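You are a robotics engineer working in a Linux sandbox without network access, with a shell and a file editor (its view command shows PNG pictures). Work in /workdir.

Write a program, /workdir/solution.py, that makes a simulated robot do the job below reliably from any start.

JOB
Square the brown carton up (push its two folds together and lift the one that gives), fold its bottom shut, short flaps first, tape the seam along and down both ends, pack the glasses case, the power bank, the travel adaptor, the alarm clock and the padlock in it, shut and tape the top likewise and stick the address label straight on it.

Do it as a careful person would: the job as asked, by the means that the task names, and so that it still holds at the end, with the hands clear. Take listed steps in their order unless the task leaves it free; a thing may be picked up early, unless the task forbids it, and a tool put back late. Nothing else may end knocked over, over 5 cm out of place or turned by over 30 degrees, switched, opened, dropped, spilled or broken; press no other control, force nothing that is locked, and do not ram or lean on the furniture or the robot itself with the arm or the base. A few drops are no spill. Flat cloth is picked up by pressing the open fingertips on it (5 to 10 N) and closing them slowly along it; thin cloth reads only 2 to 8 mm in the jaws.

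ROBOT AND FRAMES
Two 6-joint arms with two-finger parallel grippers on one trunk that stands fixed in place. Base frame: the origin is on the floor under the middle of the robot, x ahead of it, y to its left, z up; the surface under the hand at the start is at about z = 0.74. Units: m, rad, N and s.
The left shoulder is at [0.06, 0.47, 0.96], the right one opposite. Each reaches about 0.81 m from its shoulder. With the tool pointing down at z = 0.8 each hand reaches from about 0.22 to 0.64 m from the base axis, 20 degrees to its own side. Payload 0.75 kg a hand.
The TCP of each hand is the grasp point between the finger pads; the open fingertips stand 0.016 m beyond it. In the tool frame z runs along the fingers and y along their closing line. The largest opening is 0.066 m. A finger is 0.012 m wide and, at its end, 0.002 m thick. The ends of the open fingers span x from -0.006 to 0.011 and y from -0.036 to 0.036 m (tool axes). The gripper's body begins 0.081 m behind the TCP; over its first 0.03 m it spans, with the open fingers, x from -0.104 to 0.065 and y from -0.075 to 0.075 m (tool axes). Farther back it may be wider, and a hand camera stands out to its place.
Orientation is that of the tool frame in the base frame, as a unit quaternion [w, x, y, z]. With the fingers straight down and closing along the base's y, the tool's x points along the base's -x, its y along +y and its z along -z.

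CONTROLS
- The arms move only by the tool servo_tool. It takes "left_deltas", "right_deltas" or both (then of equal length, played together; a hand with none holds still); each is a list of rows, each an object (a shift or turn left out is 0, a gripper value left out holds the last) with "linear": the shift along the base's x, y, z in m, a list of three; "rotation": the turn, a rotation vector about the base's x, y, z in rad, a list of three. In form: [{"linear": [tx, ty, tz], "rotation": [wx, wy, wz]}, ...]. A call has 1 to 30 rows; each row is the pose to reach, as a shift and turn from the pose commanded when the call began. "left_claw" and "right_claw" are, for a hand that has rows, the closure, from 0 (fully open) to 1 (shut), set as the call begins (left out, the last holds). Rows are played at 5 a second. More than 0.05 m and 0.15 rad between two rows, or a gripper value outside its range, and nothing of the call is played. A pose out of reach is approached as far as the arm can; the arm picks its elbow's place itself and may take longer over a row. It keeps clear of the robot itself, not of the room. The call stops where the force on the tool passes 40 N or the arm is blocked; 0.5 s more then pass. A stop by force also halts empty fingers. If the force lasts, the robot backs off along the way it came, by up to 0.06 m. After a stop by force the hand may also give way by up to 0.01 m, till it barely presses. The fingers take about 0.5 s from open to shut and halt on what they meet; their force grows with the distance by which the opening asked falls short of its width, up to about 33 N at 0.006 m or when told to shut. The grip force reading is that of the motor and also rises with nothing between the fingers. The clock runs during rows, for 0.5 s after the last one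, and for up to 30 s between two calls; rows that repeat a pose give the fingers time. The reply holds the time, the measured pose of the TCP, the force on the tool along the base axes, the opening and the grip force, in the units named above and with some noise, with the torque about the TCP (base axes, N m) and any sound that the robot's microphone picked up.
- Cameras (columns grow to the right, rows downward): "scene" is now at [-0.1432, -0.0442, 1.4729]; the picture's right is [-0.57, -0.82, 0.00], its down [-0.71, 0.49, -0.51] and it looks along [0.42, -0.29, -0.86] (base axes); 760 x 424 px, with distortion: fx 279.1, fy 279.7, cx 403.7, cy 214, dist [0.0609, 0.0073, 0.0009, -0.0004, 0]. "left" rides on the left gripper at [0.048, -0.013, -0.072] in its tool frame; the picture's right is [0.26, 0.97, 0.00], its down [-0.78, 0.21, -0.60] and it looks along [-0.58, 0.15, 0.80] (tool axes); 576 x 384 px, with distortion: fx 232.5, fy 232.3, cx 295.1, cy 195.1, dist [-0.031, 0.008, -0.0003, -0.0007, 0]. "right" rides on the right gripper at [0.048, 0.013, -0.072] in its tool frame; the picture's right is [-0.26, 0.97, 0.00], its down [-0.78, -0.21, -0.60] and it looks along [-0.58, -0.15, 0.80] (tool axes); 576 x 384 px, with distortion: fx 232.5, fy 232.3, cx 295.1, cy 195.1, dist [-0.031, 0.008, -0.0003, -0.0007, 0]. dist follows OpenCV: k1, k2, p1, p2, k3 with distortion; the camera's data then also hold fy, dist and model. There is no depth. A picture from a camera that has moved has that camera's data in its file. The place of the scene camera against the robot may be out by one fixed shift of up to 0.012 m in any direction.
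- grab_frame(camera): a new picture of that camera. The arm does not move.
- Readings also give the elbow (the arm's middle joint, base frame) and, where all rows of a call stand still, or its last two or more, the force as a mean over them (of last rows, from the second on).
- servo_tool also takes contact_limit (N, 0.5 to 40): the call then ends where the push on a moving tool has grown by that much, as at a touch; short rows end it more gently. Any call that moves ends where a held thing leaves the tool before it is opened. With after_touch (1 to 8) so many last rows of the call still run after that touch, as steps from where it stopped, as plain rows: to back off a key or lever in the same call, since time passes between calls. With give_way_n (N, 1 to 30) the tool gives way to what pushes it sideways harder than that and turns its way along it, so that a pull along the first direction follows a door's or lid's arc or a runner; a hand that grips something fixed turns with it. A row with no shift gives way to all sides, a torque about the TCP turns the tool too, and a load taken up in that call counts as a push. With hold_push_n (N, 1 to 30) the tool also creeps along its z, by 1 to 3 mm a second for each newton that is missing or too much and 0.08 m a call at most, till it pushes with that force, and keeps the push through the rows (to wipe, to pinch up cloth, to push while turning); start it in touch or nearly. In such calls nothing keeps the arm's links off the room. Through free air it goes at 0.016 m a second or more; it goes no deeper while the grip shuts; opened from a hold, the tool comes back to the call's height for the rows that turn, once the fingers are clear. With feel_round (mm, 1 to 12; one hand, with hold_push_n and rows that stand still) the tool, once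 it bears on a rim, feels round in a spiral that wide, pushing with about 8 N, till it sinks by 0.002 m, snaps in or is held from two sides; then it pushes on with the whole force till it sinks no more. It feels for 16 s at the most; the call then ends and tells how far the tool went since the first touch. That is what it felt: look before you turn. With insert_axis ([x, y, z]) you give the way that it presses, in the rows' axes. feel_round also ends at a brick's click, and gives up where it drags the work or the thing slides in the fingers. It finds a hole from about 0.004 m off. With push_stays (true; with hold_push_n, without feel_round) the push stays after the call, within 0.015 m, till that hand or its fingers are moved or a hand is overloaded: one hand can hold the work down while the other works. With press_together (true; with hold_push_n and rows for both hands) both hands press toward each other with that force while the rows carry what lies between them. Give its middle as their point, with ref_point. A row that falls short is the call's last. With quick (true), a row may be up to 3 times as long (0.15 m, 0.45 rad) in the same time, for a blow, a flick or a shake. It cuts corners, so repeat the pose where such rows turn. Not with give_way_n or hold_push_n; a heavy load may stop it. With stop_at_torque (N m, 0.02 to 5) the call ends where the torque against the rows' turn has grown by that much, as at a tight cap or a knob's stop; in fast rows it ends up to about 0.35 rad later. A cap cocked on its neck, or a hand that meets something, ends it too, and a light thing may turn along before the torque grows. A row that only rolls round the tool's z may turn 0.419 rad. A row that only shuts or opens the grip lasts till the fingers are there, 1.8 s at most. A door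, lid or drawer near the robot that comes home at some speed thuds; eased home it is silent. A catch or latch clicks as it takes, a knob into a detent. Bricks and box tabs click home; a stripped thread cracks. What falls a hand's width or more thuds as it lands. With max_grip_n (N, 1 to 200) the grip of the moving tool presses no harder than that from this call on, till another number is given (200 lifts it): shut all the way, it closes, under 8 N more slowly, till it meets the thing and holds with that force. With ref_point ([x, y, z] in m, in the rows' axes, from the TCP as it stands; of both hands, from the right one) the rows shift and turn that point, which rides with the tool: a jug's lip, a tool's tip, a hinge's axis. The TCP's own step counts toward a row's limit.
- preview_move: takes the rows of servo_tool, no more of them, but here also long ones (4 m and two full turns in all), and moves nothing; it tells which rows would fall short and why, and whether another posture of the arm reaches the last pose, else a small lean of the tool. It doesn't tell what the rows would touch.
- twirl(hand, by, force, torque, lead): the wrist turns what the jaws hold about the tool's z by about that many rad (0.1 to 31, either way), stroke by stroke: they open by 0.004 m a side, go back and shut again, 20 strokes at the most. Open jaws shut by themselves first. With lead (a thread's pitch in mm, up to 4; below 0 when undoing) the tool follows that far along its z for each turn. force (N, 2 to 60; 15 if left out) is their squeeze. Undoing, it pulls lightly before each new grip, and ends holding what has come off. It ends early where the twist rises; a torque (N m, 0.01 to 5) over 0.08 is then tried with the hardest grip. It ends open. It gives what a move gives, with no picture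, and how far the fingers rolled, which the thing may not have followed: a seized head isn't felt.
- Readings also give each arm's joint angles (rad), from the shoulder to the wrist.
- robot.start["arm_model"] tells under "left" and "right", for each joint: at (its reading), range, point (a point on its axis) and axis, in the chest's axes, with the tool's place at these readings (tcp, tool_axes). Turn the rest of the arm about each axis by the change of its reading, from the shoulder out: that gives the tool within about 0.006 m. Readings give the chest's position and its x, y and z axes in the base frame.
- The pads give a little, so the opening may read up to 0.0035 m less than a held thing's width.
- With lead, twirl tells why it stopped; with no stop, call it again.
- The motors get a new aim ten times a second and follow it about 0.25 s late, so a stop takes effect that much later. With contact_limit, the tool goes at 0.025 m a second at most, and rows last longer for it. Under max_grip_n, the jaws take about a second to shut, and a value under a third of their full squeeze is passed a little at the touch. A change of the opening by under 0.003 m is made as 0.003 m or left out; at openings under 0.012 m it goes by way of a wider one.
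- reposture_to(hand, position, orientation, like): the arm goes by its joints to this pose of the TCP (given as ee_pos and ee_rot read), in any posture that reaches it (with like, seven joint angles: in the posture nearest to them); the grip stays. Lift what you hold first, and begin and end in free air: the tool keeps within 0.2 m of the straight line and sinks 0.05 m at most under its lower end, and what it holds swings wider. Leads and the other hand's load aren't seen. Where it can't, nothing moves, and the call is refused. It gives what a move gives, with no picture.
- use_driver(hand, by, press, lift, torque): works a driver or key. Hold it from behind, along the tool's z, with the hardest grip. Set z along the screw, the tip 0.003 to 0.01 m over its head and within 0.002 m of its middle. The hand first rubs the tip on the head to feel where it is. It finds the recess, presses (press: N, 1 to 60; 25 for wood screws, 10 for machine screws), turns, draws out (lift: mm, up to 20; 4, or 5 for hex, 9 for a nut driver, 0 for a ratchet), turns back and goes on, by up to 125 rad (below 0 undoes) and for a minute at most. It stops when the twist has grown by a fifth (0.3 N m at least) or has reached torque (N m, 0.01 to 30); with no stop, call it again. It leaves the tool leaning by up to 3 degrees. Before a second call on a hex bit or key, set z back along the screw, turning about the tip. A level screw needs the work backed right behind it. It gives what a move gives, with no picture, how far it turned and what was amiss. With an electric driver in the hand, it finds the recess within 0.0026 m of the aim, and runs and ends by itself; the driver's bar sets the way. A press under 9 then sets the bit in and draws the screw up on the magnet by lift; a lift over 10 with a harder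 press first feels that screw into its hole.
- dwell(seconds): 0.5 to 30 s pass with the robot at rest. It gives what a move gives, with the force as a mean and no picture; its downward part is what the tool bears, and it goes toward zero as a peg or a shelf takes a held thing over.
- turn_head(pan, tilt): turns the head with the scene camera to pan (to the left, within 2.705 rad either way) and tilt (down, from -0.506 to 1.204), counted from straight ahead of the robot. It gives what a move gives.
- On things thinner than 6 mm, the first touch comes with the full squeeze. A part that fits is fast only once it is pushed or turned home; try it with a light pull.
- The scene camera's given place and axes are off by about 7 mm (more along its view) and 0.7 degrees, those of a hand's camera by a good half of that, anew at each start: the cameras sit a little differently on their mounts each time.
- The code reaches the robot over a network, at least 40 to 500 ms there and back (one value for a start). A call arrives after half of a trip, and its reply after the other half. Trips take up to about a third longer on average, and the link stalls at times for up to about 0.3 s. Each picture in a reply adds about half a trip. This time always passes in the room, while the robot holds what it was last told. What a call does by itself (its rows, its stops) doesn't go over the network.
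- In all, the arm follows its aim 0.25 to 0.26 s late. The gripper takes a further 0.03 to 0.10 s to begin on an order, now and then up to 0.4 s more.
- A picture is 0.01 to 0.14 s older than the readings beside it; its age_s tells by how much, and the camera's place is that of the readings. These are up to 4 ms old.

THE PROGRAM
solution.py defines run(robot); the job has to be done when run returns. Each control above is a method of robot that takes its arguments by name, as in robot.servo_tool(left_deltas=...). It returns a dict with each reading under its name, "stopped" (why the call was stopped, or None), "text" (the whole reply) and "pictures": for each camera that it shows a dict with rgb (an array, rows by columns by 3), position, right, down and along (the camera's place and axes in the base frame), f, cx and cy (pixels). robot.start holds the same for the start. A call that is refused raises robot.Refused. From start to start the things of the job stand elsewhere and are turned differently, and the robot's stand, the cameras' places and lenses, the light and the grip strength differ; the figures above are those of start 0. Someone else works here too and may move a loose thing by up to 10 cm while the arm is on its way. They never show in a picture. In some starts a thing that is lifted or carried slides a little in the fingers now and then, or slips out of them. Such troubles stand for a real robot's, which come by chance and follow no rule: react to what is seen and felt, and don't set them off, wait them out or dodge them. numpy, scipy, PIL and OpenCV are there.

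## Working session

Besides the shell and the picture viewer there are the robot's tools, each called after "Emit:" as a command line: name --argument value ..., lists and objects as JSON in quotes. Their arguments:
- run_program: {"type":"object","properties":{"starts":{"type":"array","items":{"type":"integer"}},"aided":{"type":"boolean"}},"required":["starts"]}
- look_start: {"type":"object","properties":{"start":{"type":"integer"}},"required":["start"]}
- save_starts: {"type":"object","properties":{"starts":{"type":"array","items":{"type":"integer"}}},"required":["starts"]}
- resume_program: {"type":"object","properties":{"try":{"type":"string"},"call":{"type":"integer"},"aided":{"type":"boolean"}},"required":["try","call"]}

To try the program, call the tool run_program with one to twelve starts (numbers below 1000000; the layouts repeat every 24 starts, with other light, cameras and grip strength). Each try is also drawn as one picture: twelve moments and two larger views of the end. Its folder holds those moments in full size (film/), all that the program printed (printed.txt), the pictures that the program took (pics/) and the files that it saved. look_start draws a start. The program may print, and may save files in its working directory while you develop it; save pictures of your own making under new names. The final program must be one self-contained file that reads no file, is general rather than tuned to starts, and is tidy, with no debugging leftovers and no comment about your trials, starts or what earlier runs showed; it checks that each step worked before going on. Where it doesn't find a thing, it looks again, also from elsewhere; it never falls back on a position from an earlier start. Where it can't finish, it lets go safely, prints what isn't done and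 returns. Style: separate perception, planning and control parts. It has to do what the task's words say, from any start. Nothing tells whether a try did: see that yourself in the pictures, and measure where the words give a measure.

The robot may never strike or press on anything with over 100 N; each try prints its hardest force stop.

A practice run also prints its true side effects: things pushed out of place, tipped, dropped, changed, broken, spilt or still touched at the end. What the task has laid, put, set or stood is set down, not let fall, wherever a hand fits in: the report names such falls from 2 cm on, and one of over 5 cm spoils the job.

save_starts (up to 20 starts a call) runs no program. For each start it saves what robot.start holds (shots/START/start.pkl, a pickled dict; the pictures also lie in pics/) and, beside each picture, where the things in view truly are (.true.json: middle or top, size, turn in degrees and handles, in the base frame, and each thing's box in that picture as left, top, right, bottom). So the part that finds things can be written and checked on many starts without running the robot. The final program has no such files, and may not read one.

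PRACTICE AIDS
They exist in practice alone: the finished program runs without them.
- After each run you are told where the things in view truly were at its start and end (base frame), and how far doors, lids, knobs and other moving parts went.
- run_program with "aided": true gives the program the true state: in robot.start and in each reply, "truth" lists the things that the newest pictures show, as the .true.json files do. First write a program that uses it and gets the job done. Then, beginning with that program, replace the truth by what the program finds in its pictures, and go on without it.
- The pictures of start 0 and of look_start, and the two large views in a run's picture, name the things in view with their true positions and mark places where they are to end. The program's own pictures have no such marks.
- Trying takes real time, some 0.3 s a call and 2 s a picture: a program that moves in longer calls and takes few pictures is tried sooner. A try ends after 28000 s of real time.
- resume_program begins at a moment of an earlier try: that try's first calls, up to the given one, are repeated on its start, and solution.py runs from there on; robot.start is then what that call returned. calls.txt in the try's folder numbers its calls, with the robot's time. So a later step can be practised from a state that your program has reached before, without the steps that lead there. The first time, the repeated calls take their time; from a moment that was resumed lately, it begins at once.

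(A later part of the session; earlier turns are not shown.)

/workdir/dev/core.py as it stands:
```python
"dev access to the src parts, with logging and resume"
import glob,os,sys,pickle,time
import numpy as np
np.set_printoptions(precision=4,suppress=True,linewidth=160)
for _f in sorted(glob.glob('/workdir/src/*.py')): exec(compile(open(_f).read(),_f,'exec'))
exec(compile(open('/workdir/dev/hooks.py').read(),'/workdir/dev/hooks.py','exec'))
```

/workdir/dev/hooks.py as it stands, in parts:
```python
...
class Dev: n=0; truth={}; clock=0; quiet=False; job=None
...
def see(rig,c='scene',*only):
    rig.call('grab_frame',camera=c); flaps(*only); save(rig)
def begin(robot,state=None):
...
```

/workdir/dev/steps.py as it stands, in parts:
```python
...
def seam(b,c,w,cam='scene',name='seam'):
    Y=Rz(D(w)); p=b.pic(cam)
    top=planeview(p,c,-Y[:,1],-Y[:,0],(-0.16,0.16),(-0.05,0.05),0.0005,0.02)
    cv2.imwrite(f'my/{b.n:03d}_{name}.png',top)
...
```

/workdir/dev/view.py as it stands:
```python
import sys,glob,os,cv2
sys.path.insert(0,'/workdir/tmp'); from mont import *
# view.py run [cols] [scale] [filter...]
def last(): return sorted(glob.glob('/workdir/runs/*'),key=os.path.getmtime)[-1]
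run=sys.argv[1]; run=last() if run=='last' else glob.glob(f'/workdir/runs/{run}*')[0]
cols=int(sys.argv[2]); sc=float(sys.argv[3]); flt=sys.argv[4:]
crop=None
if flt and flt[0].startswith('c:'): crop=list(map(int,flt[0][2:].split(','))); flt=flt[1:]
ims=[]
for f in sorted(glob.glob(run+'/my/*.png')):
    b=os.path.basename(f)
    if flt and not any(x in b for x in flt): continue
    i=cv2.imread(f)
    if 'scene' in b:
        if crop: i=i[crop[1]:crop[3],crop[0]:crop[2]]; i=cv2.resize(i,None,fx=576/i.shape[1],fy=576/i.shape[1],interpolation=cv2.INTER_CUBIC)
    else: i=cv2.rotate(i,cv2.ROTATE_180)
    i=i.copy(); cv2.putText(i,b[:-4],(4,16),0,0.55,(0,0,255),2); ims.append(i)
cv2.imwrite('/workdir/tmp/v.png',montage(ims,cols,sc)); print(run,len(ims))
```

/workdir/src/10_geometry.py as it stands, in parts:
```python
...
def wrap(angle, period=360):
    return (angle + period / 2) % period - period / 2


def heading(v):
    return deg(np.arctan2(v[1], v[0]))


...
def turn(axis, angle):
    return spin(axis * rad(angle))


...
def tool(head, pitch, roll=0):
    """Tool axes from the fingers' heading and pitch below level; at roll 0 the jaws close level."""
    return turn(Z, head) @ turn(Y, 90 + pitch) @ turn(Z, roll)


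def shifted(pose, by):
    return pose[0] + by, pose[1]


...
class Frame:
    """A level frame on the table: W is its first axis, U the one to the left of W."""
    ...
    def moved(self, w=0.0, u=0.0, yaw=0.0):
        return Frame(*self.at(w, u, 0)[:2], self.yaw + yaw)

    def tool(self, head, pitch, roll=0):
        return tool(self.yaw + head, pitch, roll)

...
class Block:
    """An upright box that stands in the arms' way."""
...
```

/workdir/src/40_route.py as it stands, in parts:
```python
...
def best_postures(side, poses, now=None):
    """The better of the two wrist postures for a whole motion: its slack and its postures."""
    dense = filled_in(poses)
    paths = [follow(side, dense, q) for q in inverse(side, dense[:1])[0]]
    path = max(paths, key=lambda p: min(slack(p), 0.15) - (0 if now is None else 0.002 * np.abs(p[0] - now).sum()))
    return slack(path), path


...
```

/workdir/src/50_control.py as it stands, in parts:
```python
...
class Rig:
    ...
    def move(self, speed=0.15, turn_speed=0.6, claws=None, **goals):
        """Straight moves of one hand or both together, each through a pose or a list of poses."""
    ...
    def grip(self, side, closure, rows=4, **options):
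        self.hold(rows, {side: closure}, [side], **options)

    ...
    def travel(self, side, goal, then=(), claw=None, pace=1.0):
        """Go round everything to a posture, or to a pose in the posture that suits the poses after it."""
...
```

View /workdir/tmp/v.png

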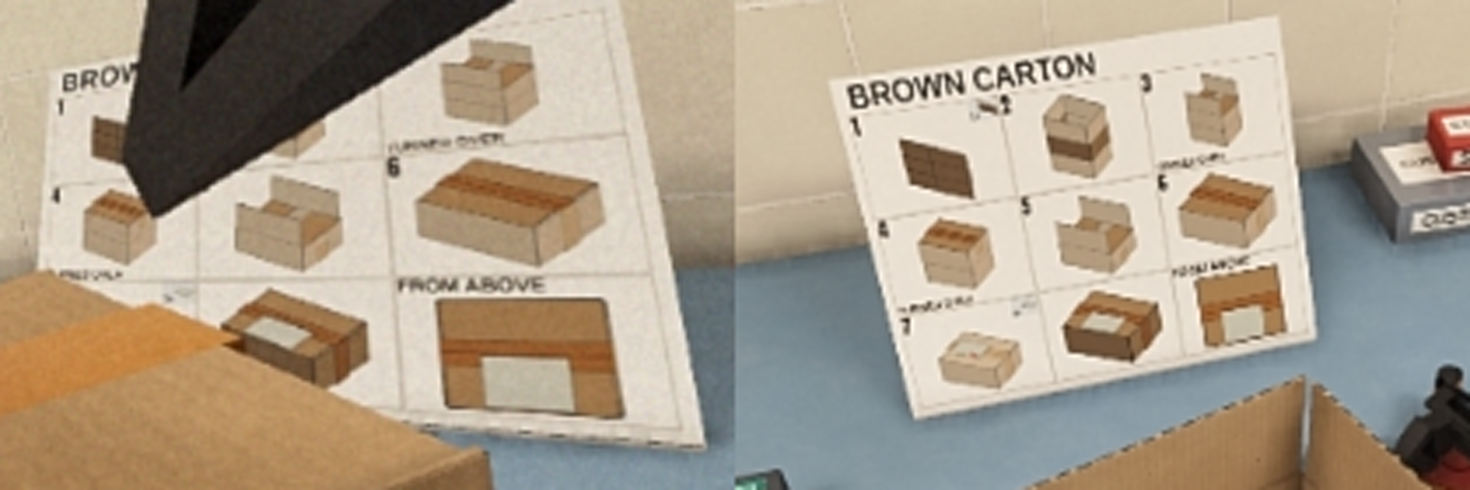

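```bash
cd /workdir
cat > solution.py <<'E'
import sys; sys.path.insert(0,'/workdir/dev')
from core import *
ITEM={'glasses case':(0.14,0.052,0.034,0),'power bank':(0.092,0.048,0.022,0),'travel adaptor':(0.048,0.048,0.038,0),'alarm clock':(0.056,0.054,0.025,0),'padlock':(0.064,0.038,0.018,90)}
def fr(name):
    t=Dev.truth[name]; f=Frame(*t['centre'][:2],t['yaw']+ITEM[name][3]); return f.moved(w=-0.013) if name=='padlock' else f
def blk(name,f): l,w,h,_=ITEM[name]; return Block(f,(-l/2,l/2),(-w/2,w/2),(0,0.74+h))
def G(f,y,pitch): R=f.tool(y,pitch); return f.at(0,0,0.761)-R[:,0]*0.0037,R
def pick(r,k,name,prefer=None):
    f=fr(name); opts=[]
    for y in (0,180)+((90,-90) if 'adaptor' in name else ()):
        for pitch in (90,75,60,45,105,120):
            g=G(f,y,pitch); s,path=best_postures(k,[shifted(g,Z*0.06),g],r.arms[k].posture)
            if s>0.03: opts.append((abs(pitch-90)*20+(abs(path[0][5]) if prefer is None else abs(wrap(f.yaw+y-prefer))),y,pitch))
    _,y,pitch=min(opts); g=G(f,y,pitch); print(name,k,y,pitch)
    r.travel(k,shifted(g,Z*0.06),then=[g],claw=0); r.move(speed=0.05,**{k:g}); r.grip(k,1,6,max_grip_n=200); r.blocks.pop(name,None)
    l,w,h,_=ITEM[name]; r.arms[k].held=np.array([np.r_[g[1].T@(f.at(a,0,0.74+h/2)-g[0]),0.025] for a in (-l/2+0.02,0,l/2-0.02)])
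    r.move(speed=0.08,**{k:shifted(g,Z*0.06)}); return f,y,pitch
def upright():
    l,r=Dev.truth['brown carton left wall'],Dev.truth['brown carton right wall']; a,b=vec(*l['centre']),vec(*r['centre']); return Frame(*((a+b)/2)[:2],heading(a-b)-90)
def stow(r,name,lane,u,side,tilt):
    see(r,'scene',name); box=upright(); print(box); r.blocks['carton']=Block(box,(-.102,.102),(-.13,.13),(0,0.94)); fl=0.7475
    R=turn(-box.U,15*lane)@turn(box.W,tilt*side)@box.tool(-90*side,90)
    z=0.0275+ITEM[name][0]/4*sin(tilt); ent=box.at(lane*0.024,side*(0.02+0.09*sin(tilt)),fl); p=box.at(lane*0.046,u,fl+z)-R[:,0]*0.0037
    r.travel('right',(ent+Z*0.245,R),then=[(p,R)])
    r.move(right=(ent+Z*0.075,R)); r.move(right=[(p+Z*0.04,R),(p,R)],speed=0.06); see(r,'right',name); r.grip('right',0,5); r.right.held=np.zeros((0,4))
    r.move(right=[(p-R[:,2]*0.035,R),(ent+Z*0.08,R)],speed=0.08); r.move(right=(ent+Z*0.225,R)); see(r,'right',name)
def run(robot):
    r=begin(robot,(83,318)); L,R=r.left,r.right
    r.blocks['carton']=Block(upright(),(-.102,.102),(-.13,.13),(0,0.94)); r.blocks['feeder']=Block(Frame(0.63,0.168,0),(-.065,.08),(-.06,.06),(0,0.817))
    r.blocks['card']=Block(Frame(0.75,-0.3,0),(-.03,.1),(-.2,.2),(0,1.0)); r.blocks['gun']=Block(Frame(0.524,-0.472,8),(-.15,.155),(-.06,.065),(0,0.8))
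    for n in ITEM: r.blocks[n]=blk(n,fr(n))
    r.travel('right',HOME['right'])
    for name,lane,u,side,tilt in (('power bank',1,-0.07,-1,8),('travel adaptor',1,0.008,1,0),('padlock',1,0.072,1,10),('glasses case',-1,-0.042,-1,0),('alarm clock',-1,0.07,1,10)):
        f,y,pitch=pick(r,'left',name); spot=Frame(0.335,0.025,0)
        spot=max((Frame(0.335,0.025,a) for a in (0,180)),key=lambda s:min(0.2,best_postures('left',[G(s,y,pitch)])[0])-0.001*abs(wrap(s.yaw-f.yaw)))
        g=G(spot,y,pitch); r.travel('left',shifted(g,Z*0.04),then=[g]); r.move(left=g,speed=0.05); r.grip('left',0); L.held=np.zeros((0,4)); r.move(left=shifted(g,Z*0.06)); r.blocks[name]=blk(name,spot)
        r.travel('left',HOME['left']); 
        c=spot.moved(w=0.013) if name=='padlock' else spot; Dev.truth[name].update(centre=[c.x,c.y,0],yaw=spot.yaw-ITEM[name][3]); see(r,'scene',name)
        pick(r,'right',name,prefer=0 if side>0 else 180); stow(r,name,lane,u,side,tilt)
    r.travel('right',HOME['right']); see(r,'scene',*ITEM)
E
dev/dry
```

```text
dry ok, robot time 249 s, cpu 1.7 s
```

Emit:
resume_program --try "083_start14" --call 318 --aided true

```text
start 14: the program crashed; ended at 537 s after 19 calls; force stops 1, the hardest at 50 N; side effects: post carton back bottom is still touched; lost bank is still touched; picture: runs/089_start14/film.png
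truly, at the start (base frame, m): brown carton middle [0.497, -0.145, 0.742], turned -90.0 degrees; glasses case middle [0.437, 0.213, 0.757], turned -2.0 degrees; brown carton inside top [0.455, -0.145, 0.841], turned -90.0 degrees; power bank middle [0.427, 0.128, 0.751], turned 3.0 degrees; travel adaptor middle [0.559, 0.03, 0.759], turned -88.0 degrees; alarm clock middle [0.487, 0.043, 0.752], turned -95.0 degrees; padlock middle [0.41, 0.307, 0.749], turned -45.0 degrees; address label middle [0.63, 0.168, 0.815], turned -90.0 degrees; brown carton left bottom flap middle [0.403, -0.117, 0.749], turned to 0.0 degrees (shut 90.0, open 0.0); brown carton front bottom flap middle [0.399, -0.145, 0.742], turned to 0.0 degrees (shut 90.0, open 0.0); label feeder middle [0.648, 0.168, 0.777], turned -90.0 degrees; brown carton left wall middle [0.497, -0.117, 0.749], turned to 2.0 degrees (shut 90.0, open 0.0); brown carton back bottom flap middle [0.399, -0.34, 0.752], turned to 0.0 degrees (shut 90.0, open 0.0); brown carton right bottom flap middle [0.403, -0.368, 0.745], turned to -0.0 degrees (shut 90.0, open 0.0)
truly, at the end (base frame, m): brown carton middle [0.424, -0.21, 0.886], turned -73.0 degrees; glasses case middle [0.437, 0.213, 0.757], turned -2.0 degrees; brown carton inside top [0.519, -0.18, 0.928], turned -73.0 degrees; power bank middle [0.557, -0.218, 0.952], turned -73.0 degrees; travel adaptor middle [0.467, 0.052, 0.759], turned -135.0 degrees; alarm clock middle [0.5, 0.343, 0.752], turned -95.0 degrees; padlock middle [0.41, 0.307, 0.749], turned -45.0 degrees; address label middle [0.63, 0.168, 0.815], turned -90.0 degrees; brown carton right bottom flap middle [0.542, -0.254, 0.93], turned to 90.0 degrees (shut 90.0, open 0.0); brown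 carton back bottom flap middle [0.567, -0.165, 0.934], turned to 90.3 degrees (shut 90.0, open 0.0); brown carton front bottom flap middle [0.471, -0.195, 0.934], turned to 90.0 degrees (shut 90.0, open 0.0); brown carton back wall middle [0.614, -0.151, 0.885], turned to 90.1 degrees (shut 90.0, open 0.0); brown carton right wall middle [0.557, -0.301, 0.886], turned to 89.9 degrees (shut 90.0, open 0.0); brown carton left bottom flap middle [0.496, -0.106, 0.93], turned to 90.0 degrees (shut 90.0, open 0.0); brown carton left wall middle [0.481, -0.059, 0.886], turned to 89.9 degrees (shut 90.0, open 0.0); brown carton back top flap middle [0.605, -0.153, 0.788], turned to 9.6 degrees (shut 90.0, open 0.0)
truly, parts that move: brown carton left bottom flap turns from 90 (shut) to 0 (open) degrees: 0 at the start, 0 to 90 on the way, 90 at the end; brown carton front bottom flap turns from 90 (shut) to 0 (open) degrees: 0 at the start, 0 to 90 on the way, 90 at the end; brown carton left wall turns from 90 (shut) to 0 (open) degrees: 2 at the start, 2 to 89.9 on the way, 89.9 at the end; brown carton back bottom flap turns from 90 (shut) to 0 (open) degrees: 0 at the start, 0 to 90.3 on the way, 90.3 at the end; brown carton right bottom flap turns from 90 (shut) to 0 (open) degrees: -0 at the start, -0 to 90 on the way, 90 at the end; brown carton left top flap turns from 90 (shut) to 0 (open) degrees: 1.3 at the start, 1.3 to 1.3 on the way, 1.3 at the end; brown carton right wall turns from 90 (shut) to 0 (open) degrees: 89.9 at the start, 89.9 to 89.9 on the way, 89.9 at the end; brown carton right top flap turns from 90 (shut) to 0 (open) degrees: 1.4 at the start, 1.4 to 1.4 on the way, 1.4 at the end
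Traceback (most recent call last):
  File "solution.py", line 39, in run
    pick(r,'right',name,prefer=0 if side>0 else 180); stow(r,name,lane,u,side,tilt)
                                                      ~~~~^^^^^^^^^^^^^^^^^^^^^^^^^
  File "solution.py", line 25, in stow
    r.move(right=(ent+Z*0.075,R)); r.move(right=[(p+Z*0.04,R),(p,R)],speed=0.06); see(r,'right',name); r.grip('right',0,5); r.right.held=np.zeros((0,4))
    ~~~~~~^^^^^^^^^^^^^^^^^^^^^^^
  File "/workdir/src/50_control.py", line 150, in move
    self.play(paths, claws)
    ~~~~~~~~~^^^^^^^^^^^^^^
  File "/workdir/dev/hooks.py", line 24, in g
    try: return f(s,*a,**k)
                ~^^^^^^^^^^
  File "/workdir/src/50_control.py", line 131, in play
    raise Stopped(reply['stopped'])
core.Stopped: stopped in row 5 (right hand): the force on the tool passed its limit at 50 N (the readings are from after the stop); the commanded pose is now the measured one
```

```bash
cd /workdir && dev/log 200 '^ ?T|>>|^[a-z(]' | sed 's/T back.*| //; s/T .*| //' | cut -c1-250; python3 dev/view.py last 4 0.6 right
```

```text
/workdir/runs/089_start14/
power bank left 0 90
 carton [0.41, -0.214, 0.886] yaw -73.0 tilt 90; bank [0.334, 0.022, 0.751] yaw -1.0 tilt 0
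power bank right 180 90
 carton [0.41, -0.214, 0.886] yaw -73.0 tilt 90; bank [0.334, 0.019, 0.808] yaw 0.0 tilt 0
(0.5045, -0.1850, 17.2)
 >> 337 stopped in row 5 (right hand): the force on the tool passed its limit at 50 N (the readings are from after the stop); the commanded pose is now the me
    self.play(paths, claws)
    ~~~~~~~~~^^^^^^^^^^^^^^
  File "/workdir/dev/hooks.py", line 24, in g
    try: return f(s,*a,**k)
                ~^^^^^^^^^^
  File "/workdir/src/50_control.py", line 131, in play
    raise Stopped(reply['stopped'])
core.Stopped: stopped in row 5 (right hand): the force on the tool passed its limit at 50 N (the readings are from after the stop); the commanded pose is now the measured oneTraceback (most recent call last):
  File "/workdir/dev/view.py", line 18, in <module>
    cv2.imwrite('/workdir/tmp/v.png',montage(ims,cols,sc)); print(run,len(ims))
                                     ~~~~~~~^^^^^^^^^^^^^
  File "/workdir/tmp/mont.py", line 4, in montage
    h=max(i.shape[0] for i in ims); w=max(i.shape[1] for i in ims)
ValueError: max() iterable argument is empty
```

View /workdir/tmp/v.png

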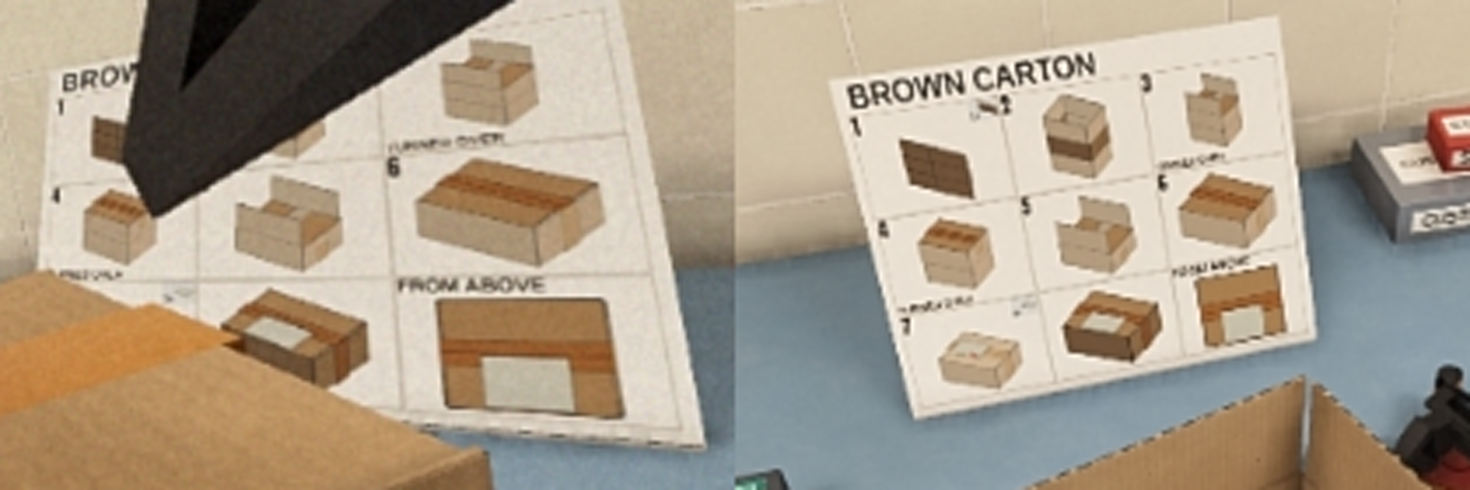

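```bash
cd /workdir && ls runs/089_start14/film runs/084_start14/film | head -30; python3 - <<'E'
import cv2,glob,numpy as np
a=[cv2.imread(sorted(glob.glob(f'runs/{r}_start14/film/*'))[0]) for r in('084','089')]
cv2.imwrite('tmp/v.png',np.hstack(a))
E
sed -n 295,322p runs/083_start14/calls.txt | tr '\n' ';'; echo; sed -n 295,322p runs/089_start14/calls.txt | tr '\n' ';'; grep -E "^\[(29[5-9]|3[01][0-9])" runs/083_start14/log.txt | cut -c1-170 | head -30
```

```text
runs/084_start14/film:
00_406s.png
01_430s.png
02_456s.png
03_480s.png
04_491s.png
05_517s.png
06_517s.png
07_530s.png
08_541s.png
09_570s.png
10_579s.png
11_582s.png

runs/089_start14/film:
00_491s.png
01_491s.png
02_491s.png
03_491s.png
04_517s.png
05_517s.png
06_518s.png
07_518s.png
08_531s.png
09_531s.png
10_537s.png
11_537s.png
295 460.2 s grab_frame;296 464.0 s servo_tool;297 465.4 s servo_tool;298 466.4 s servo_tool;299 468.0 s servo_tool;300 468.3 s grab_frame;301 469.7 s servo_tool;302 471.5 s servo_tool;303 471.8 s grab_frame;304 473.8 s servo_tool;305 475.6 s servo_tool;306 475.9 s grab_frame;307 478.1 s servo_tool;308 480.1 s servo_tool;309 480.4 s grab_frame;310 482.5 s servo_tool;311 484.3 s servo_tool;312 484.6 s grab_frame;313 486.2 s servo_tool;314 487.4 s servo_tool;315 487.7 s grab_frame;316 489.5 s servo_tool;317 490.7 s servo_tool;318 491.0 s grab_frame;
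295 460.2 s grab_frame;296 464.0 s servo_tool;297 465.4 s servo_tool;298 466.4 s servo_tool;299 468.0 s servo_tool;300 468.3 s grab_frame;301 469.7 s servo_tool;302 471.5 s servo_tool;303 471.8 s grab_frame;304 473.8 s servo_tool;305 475.6 s servo_tool;306 475.9 s grab_frame;307 478.1 s servo_tool;308 480.1 s servo_tool;309 480.4 s grab_frame;310 482.5 s servo_tool;311 484.3 s servo_tool;312 484.6 s grab_frame;313 486.2 s servo_tool;314 487.4 s servo_tool;315 487.7 s grab_frame;316 489.5 s servo_tool;317 490.7 s servo_tool;318 491.1 s grab_frame;319 495.8 s servo_tool;320 501.0 s servo_tool;321 503.3 s servo_tool;322 505.5 s servo_tool;[296 t=464.0] rows r p=[ 0.488 -0.357  0.907] err=[ 12.7 -19.6  28.6] rerr=[-0.2 -2.8 -2.5] f=[ 4.4 -6.4 23.7] op=0.066 g=0.0
[297 t=465.4] rows l p=[ 0.401 -0.058  0.881] err=[0.1 0.6 2.8] rerr=[-0.3 -0.1  0.1] f=[-6.   8.7  5.4] op=0.066 g=0.0
[298 t=466.4] rows l p=[ 0.399 -0.06   0.882] err=[-1.5 -1.7  3.5] rerr=[-0.5 -0.  -0.2] f=[-6.5  7.9  5.8] op=0.066 g=0.1
[298 t=466.4] rows r p=[ 0.488 -0.356  0.907] err=[ 12.7 -19.   28.6] rerr=[-0.2 -2.9 -2.6] f=[ 10.  -10.7  22.9] op=0.066 g=0.1
[299 t=468.0] rows l p=[ 0.396 -0.063  0.882] err=[-4.5 -5.2  3.9] rerr=[-0.6 -0.2 -0.4] f=[-7.8 10.2  5.5] op=0.066 g=0.3
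[299 t=468.0] rows r p=[ 0.485 -0.345  0.907] err=[ 9.2 -7.3 28.5] rerr=[-0.1 -2.8 -1. ] f=[  6.2 -11.2  24.1] op=0.066 g=0.3
[301 t=469.7] rows l p=[ 0.401 -0.059  0.89 ] err=[ 0.5 -1.2 -1.1] rerr=[-0.5  0.2  0. ] f=[  7.9  -4.9 -12.9] op=0.066 g=0.1
[301 t=469.7] rows r p=[ 0.48  -0.34   0.908] err=[ 4.9 -3.1 16.3] rerr=[ 0.3 -2.7 -0.4] f=[ 9.9 -9.4 12.1] op=0.066 g=0.4
[302 t=471.5] rows l p=[ 0.404 -0.057  0.919] err=[ 2.   0.7 -2.5] rerr=[-0.3  0.3  0.2] f=[ 6.9 -2.6 -9.3] op=0.066 g=0.3
[302 t=471.5] rows r p=[ 0.476 -0.338  0.921] err=[-0.7 -0.8 -0.2] rerr=[0.1 0.1 0.1] f=[12.1 -8.2 -9. ] op=0.0657 g=0.1
[304 t=473.8] rows l p=[ 0.405 -0.056  0.931] err=[ 2.1  1.3 -1.3] rerr=[-0.1  0.5  0. ] f=[ 4.7 -2.3 -9.5] op=0.066 g=0.1
[304 t=473.8] rows r p=[ 0.477 -0.337  0.931] err=[-1.5 -0.2 -1.4] rerr=[0.2 0.4 0.4] f=[ 4.8 -7.5 -7.9] op=0.0657 g=0.2
[305 t=475.6] rows l p=[ 0.406 -0.055  0.93 ] err=[1.6 2.1 1.7] rerr=[-0.5  0.4  0.2] f=[-7.  11.5  4.7] op=0.066 g=0.4
[305 t=475.6] rows r p=[ 0.477 -0.336  0.929] err=[-1.3  0.6  0.5] rerr=[-0.   0.2  0.6] f=[-6.  -6.5  2. ] op=0.066 g=0.3
[307 t=478.1] rows l p=[ 0.408 -0.054  0.905] err=[4.2 2.8 4.4] rerr=[-0.4  0.3  0.5] f=[-7.4 14.9  5.3] op=0.066 g=0.5
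[307 t=478.1] rows r p=[ 0.478 -0.336  0.901] err=[-0.6  0.3  0.2] rerr=[-0.3  0.3  0.4] f=[-6.2 -6.5  2.9] op=0.066 g=0.7
[308 t=480.1] rows l p=[ 0.404 -0.059  0.891] err=[-0.9 -1.5  2.9] rerr=[-0.4 -0.  -0.1] f=[-9.8 14.1  3.9] op=0.066 g=0.3
[308 t=480.1] rows r p=[ 0.479 -0.339  0.888] err=[ 0.4 -2.9 -0.3] rerr=[-0.1 -0.  -0.4] f=[-7.3 -5.6  3.4] op=0.066 g=0.2
[310 t=482.5] rows l p=[ 0.4   -0.06   0.871] err=[-3.1 -1.9 -0.2] rerr=[-0.2 -0.1 -0.4] f=[-4.4  9.6 -5.6] op=0.066 g=0.7
[310 t=482.5] rows r p=[ 0.479 -0.339  0.871] err=[ 1.1 -3.3 -0.3] rerr=[ 0.1  0.8 -0.7] f=[14.2 -9.1 -8.1] op=0.066 g=0.1
[311 t=484.3] rows l p=[ 0.399 -0.063  0.843] err=[-2.2 -2.9  5.3] rerr=[-0.4 -0.7 -0.5] f=[-1.9  9.2  3.1] op=0.066 g=0.3
[311 t=484.3] rows r p=[ 0.477 -0.341  0.838] err=[ 1.6 -5.8  0.5] rerr=[ 0.   0.2 -0.8] f=[ 14.9 -10.6  -9.1] op=0.066 g=0.7
[313 t=486.2] rows l p=[ 0.398 -0.062  0.816] err=[-2.6 -2.2  2.8] rerr=[-0.2 -0.4 -0.7] f=[-9.8 17.4  6.5] op=0.066 g=0.4
[313 t=486.2] rows r p=[ 0.476 -0.341  0.815] err=[ 0.8 -5.5  1.8] rerr=[ 0.1  0.5 -0.8] f=[-4.7 -8.3  4.3] op=0.066 g=0.3
[314 t=487.4] rows l p=[ 0.399 -0.064  0.811] err=[-1.6 -3.8  9.8] rerr=[-1.1 -1.3 -0.9] f=[-9.4 18.6 11.2] op=0.066 g=0.1
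[314 t=487.4] rows r p=[ 0.477 -0.343  0.803] err=[ 1.5 -7.3  1.8] rerr=[ 0.1 -0.2 -0.8] f=[-4.7 -8.7  4.1] op=0.066 g=0.4
[316 t=489.5] rows l p=[ 0.4   -0.062  0.803] err=[-1.2 -2.6  2.3] rerr=[-0.5 -0.4 -0.5] f=[-1.5  3.9  3. ] op=0.066 g=0.7
[316 t=489.5] rows r p=[ 0.477 -0.34   0.801] err=[ 1.5 -4.8  0.4] rerr=[ 0.  -0.2 -0.5] f=[-8.  -0.1  4.2] op=0.066 g=0.3
[317 t=490.7] rows l p=[ 0.391 -0.022  0.821] err=[ 0.1 -1.4 -0.4] rerr=[ 0.  -0.2 -0.2] f=[ 6.7 -6.6 -8.6] op=0.066 g=0.0
[317 t=490.7] rows r p=[ 0.486 -0.375  0.823] err=[ 0.7 -1.   1.7] rerr=[ 0.1 -0.2 -0.2] f=[ 0.1 -0.9 -7.4] op=0.066 g=0.1
```

View /workdir/tmp/v.png

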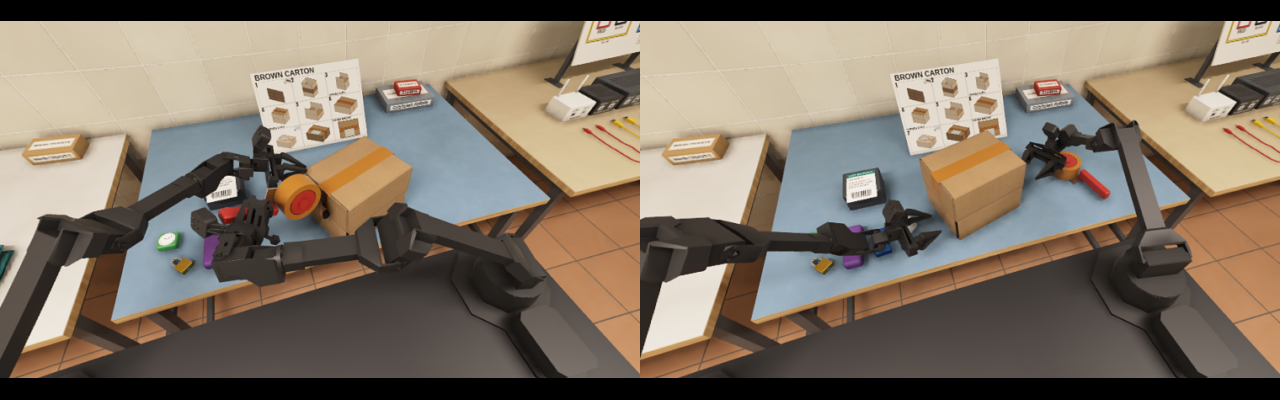

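```bash
cd /workdir
python3 - <<'E'
import cv2,glob,numpy as np
a=[cv2.imread(f)[80:300,130:560] for f in sorted(glob.glob('runs/084_start14/film/*'))[2:5]]
b=[cv2.resize(cv2.imread(f'runs/083_start14/my/{n}_scene.png')[70:330,155:665],(430,220)) for n in (300,306,309)]
cv2.imwrite('tmp/v.png',np.vstack([np.hstack(a),np.hstack(b)]))
E
grep -E "^ +T" runs/083_start14/log.txt | tail -8 | sed 's/T .*| //'
```

```text
    carton [0.371, -0.301, 0.886] yaw -64.0 tilt 90; gun [0.517, -0.576, 0.769] yaw 7.0 tilt 0
    carton [0.365, -0.233, 0.886] yaw -70.0 tilt 90
    carton [0.365, -0.22, 0.899] yaw -73.0 tilt 79
    carton [0.409, -0.207, 0.858] yaw -69.0 tilt 30
    carton [0.485, -0.19, 0.825] yaw -71.0 tilt 31
    carton [0.514, -0.185, 0.832] yaw -76.0 tilt 81
    carton [0.514, -0.187, 0.799] yaw -76.0 tilt 82
    carton [0.514, -0.183, 0.79] yaw -76.0 tilt 90
```

View /workdir/tmp/v.png

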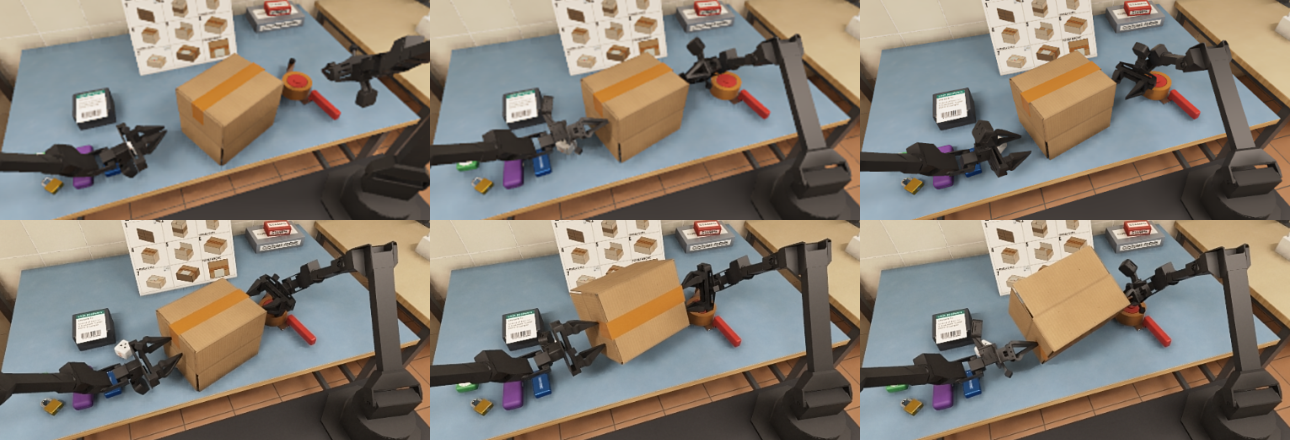

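```bash
cd /workdir && ls runs/065_start14/my/*.png | xargs -n1 basename | tr '\n' ' '; python3 dev/view.py 065 4 0.8 right left
```

```text
200_scene.png 203_right.png 206_right.png 208_right.png 209_scene.png 211_scene.png 212_right.png 218_scene.png 224_scene.png 225_left.png 228_scene.png 229_left.png 233_scene.png 234_left.png 241_scene.png 244_scene.png 254_left.png 255_scene.png /workdir/runs/065_start14 8
```

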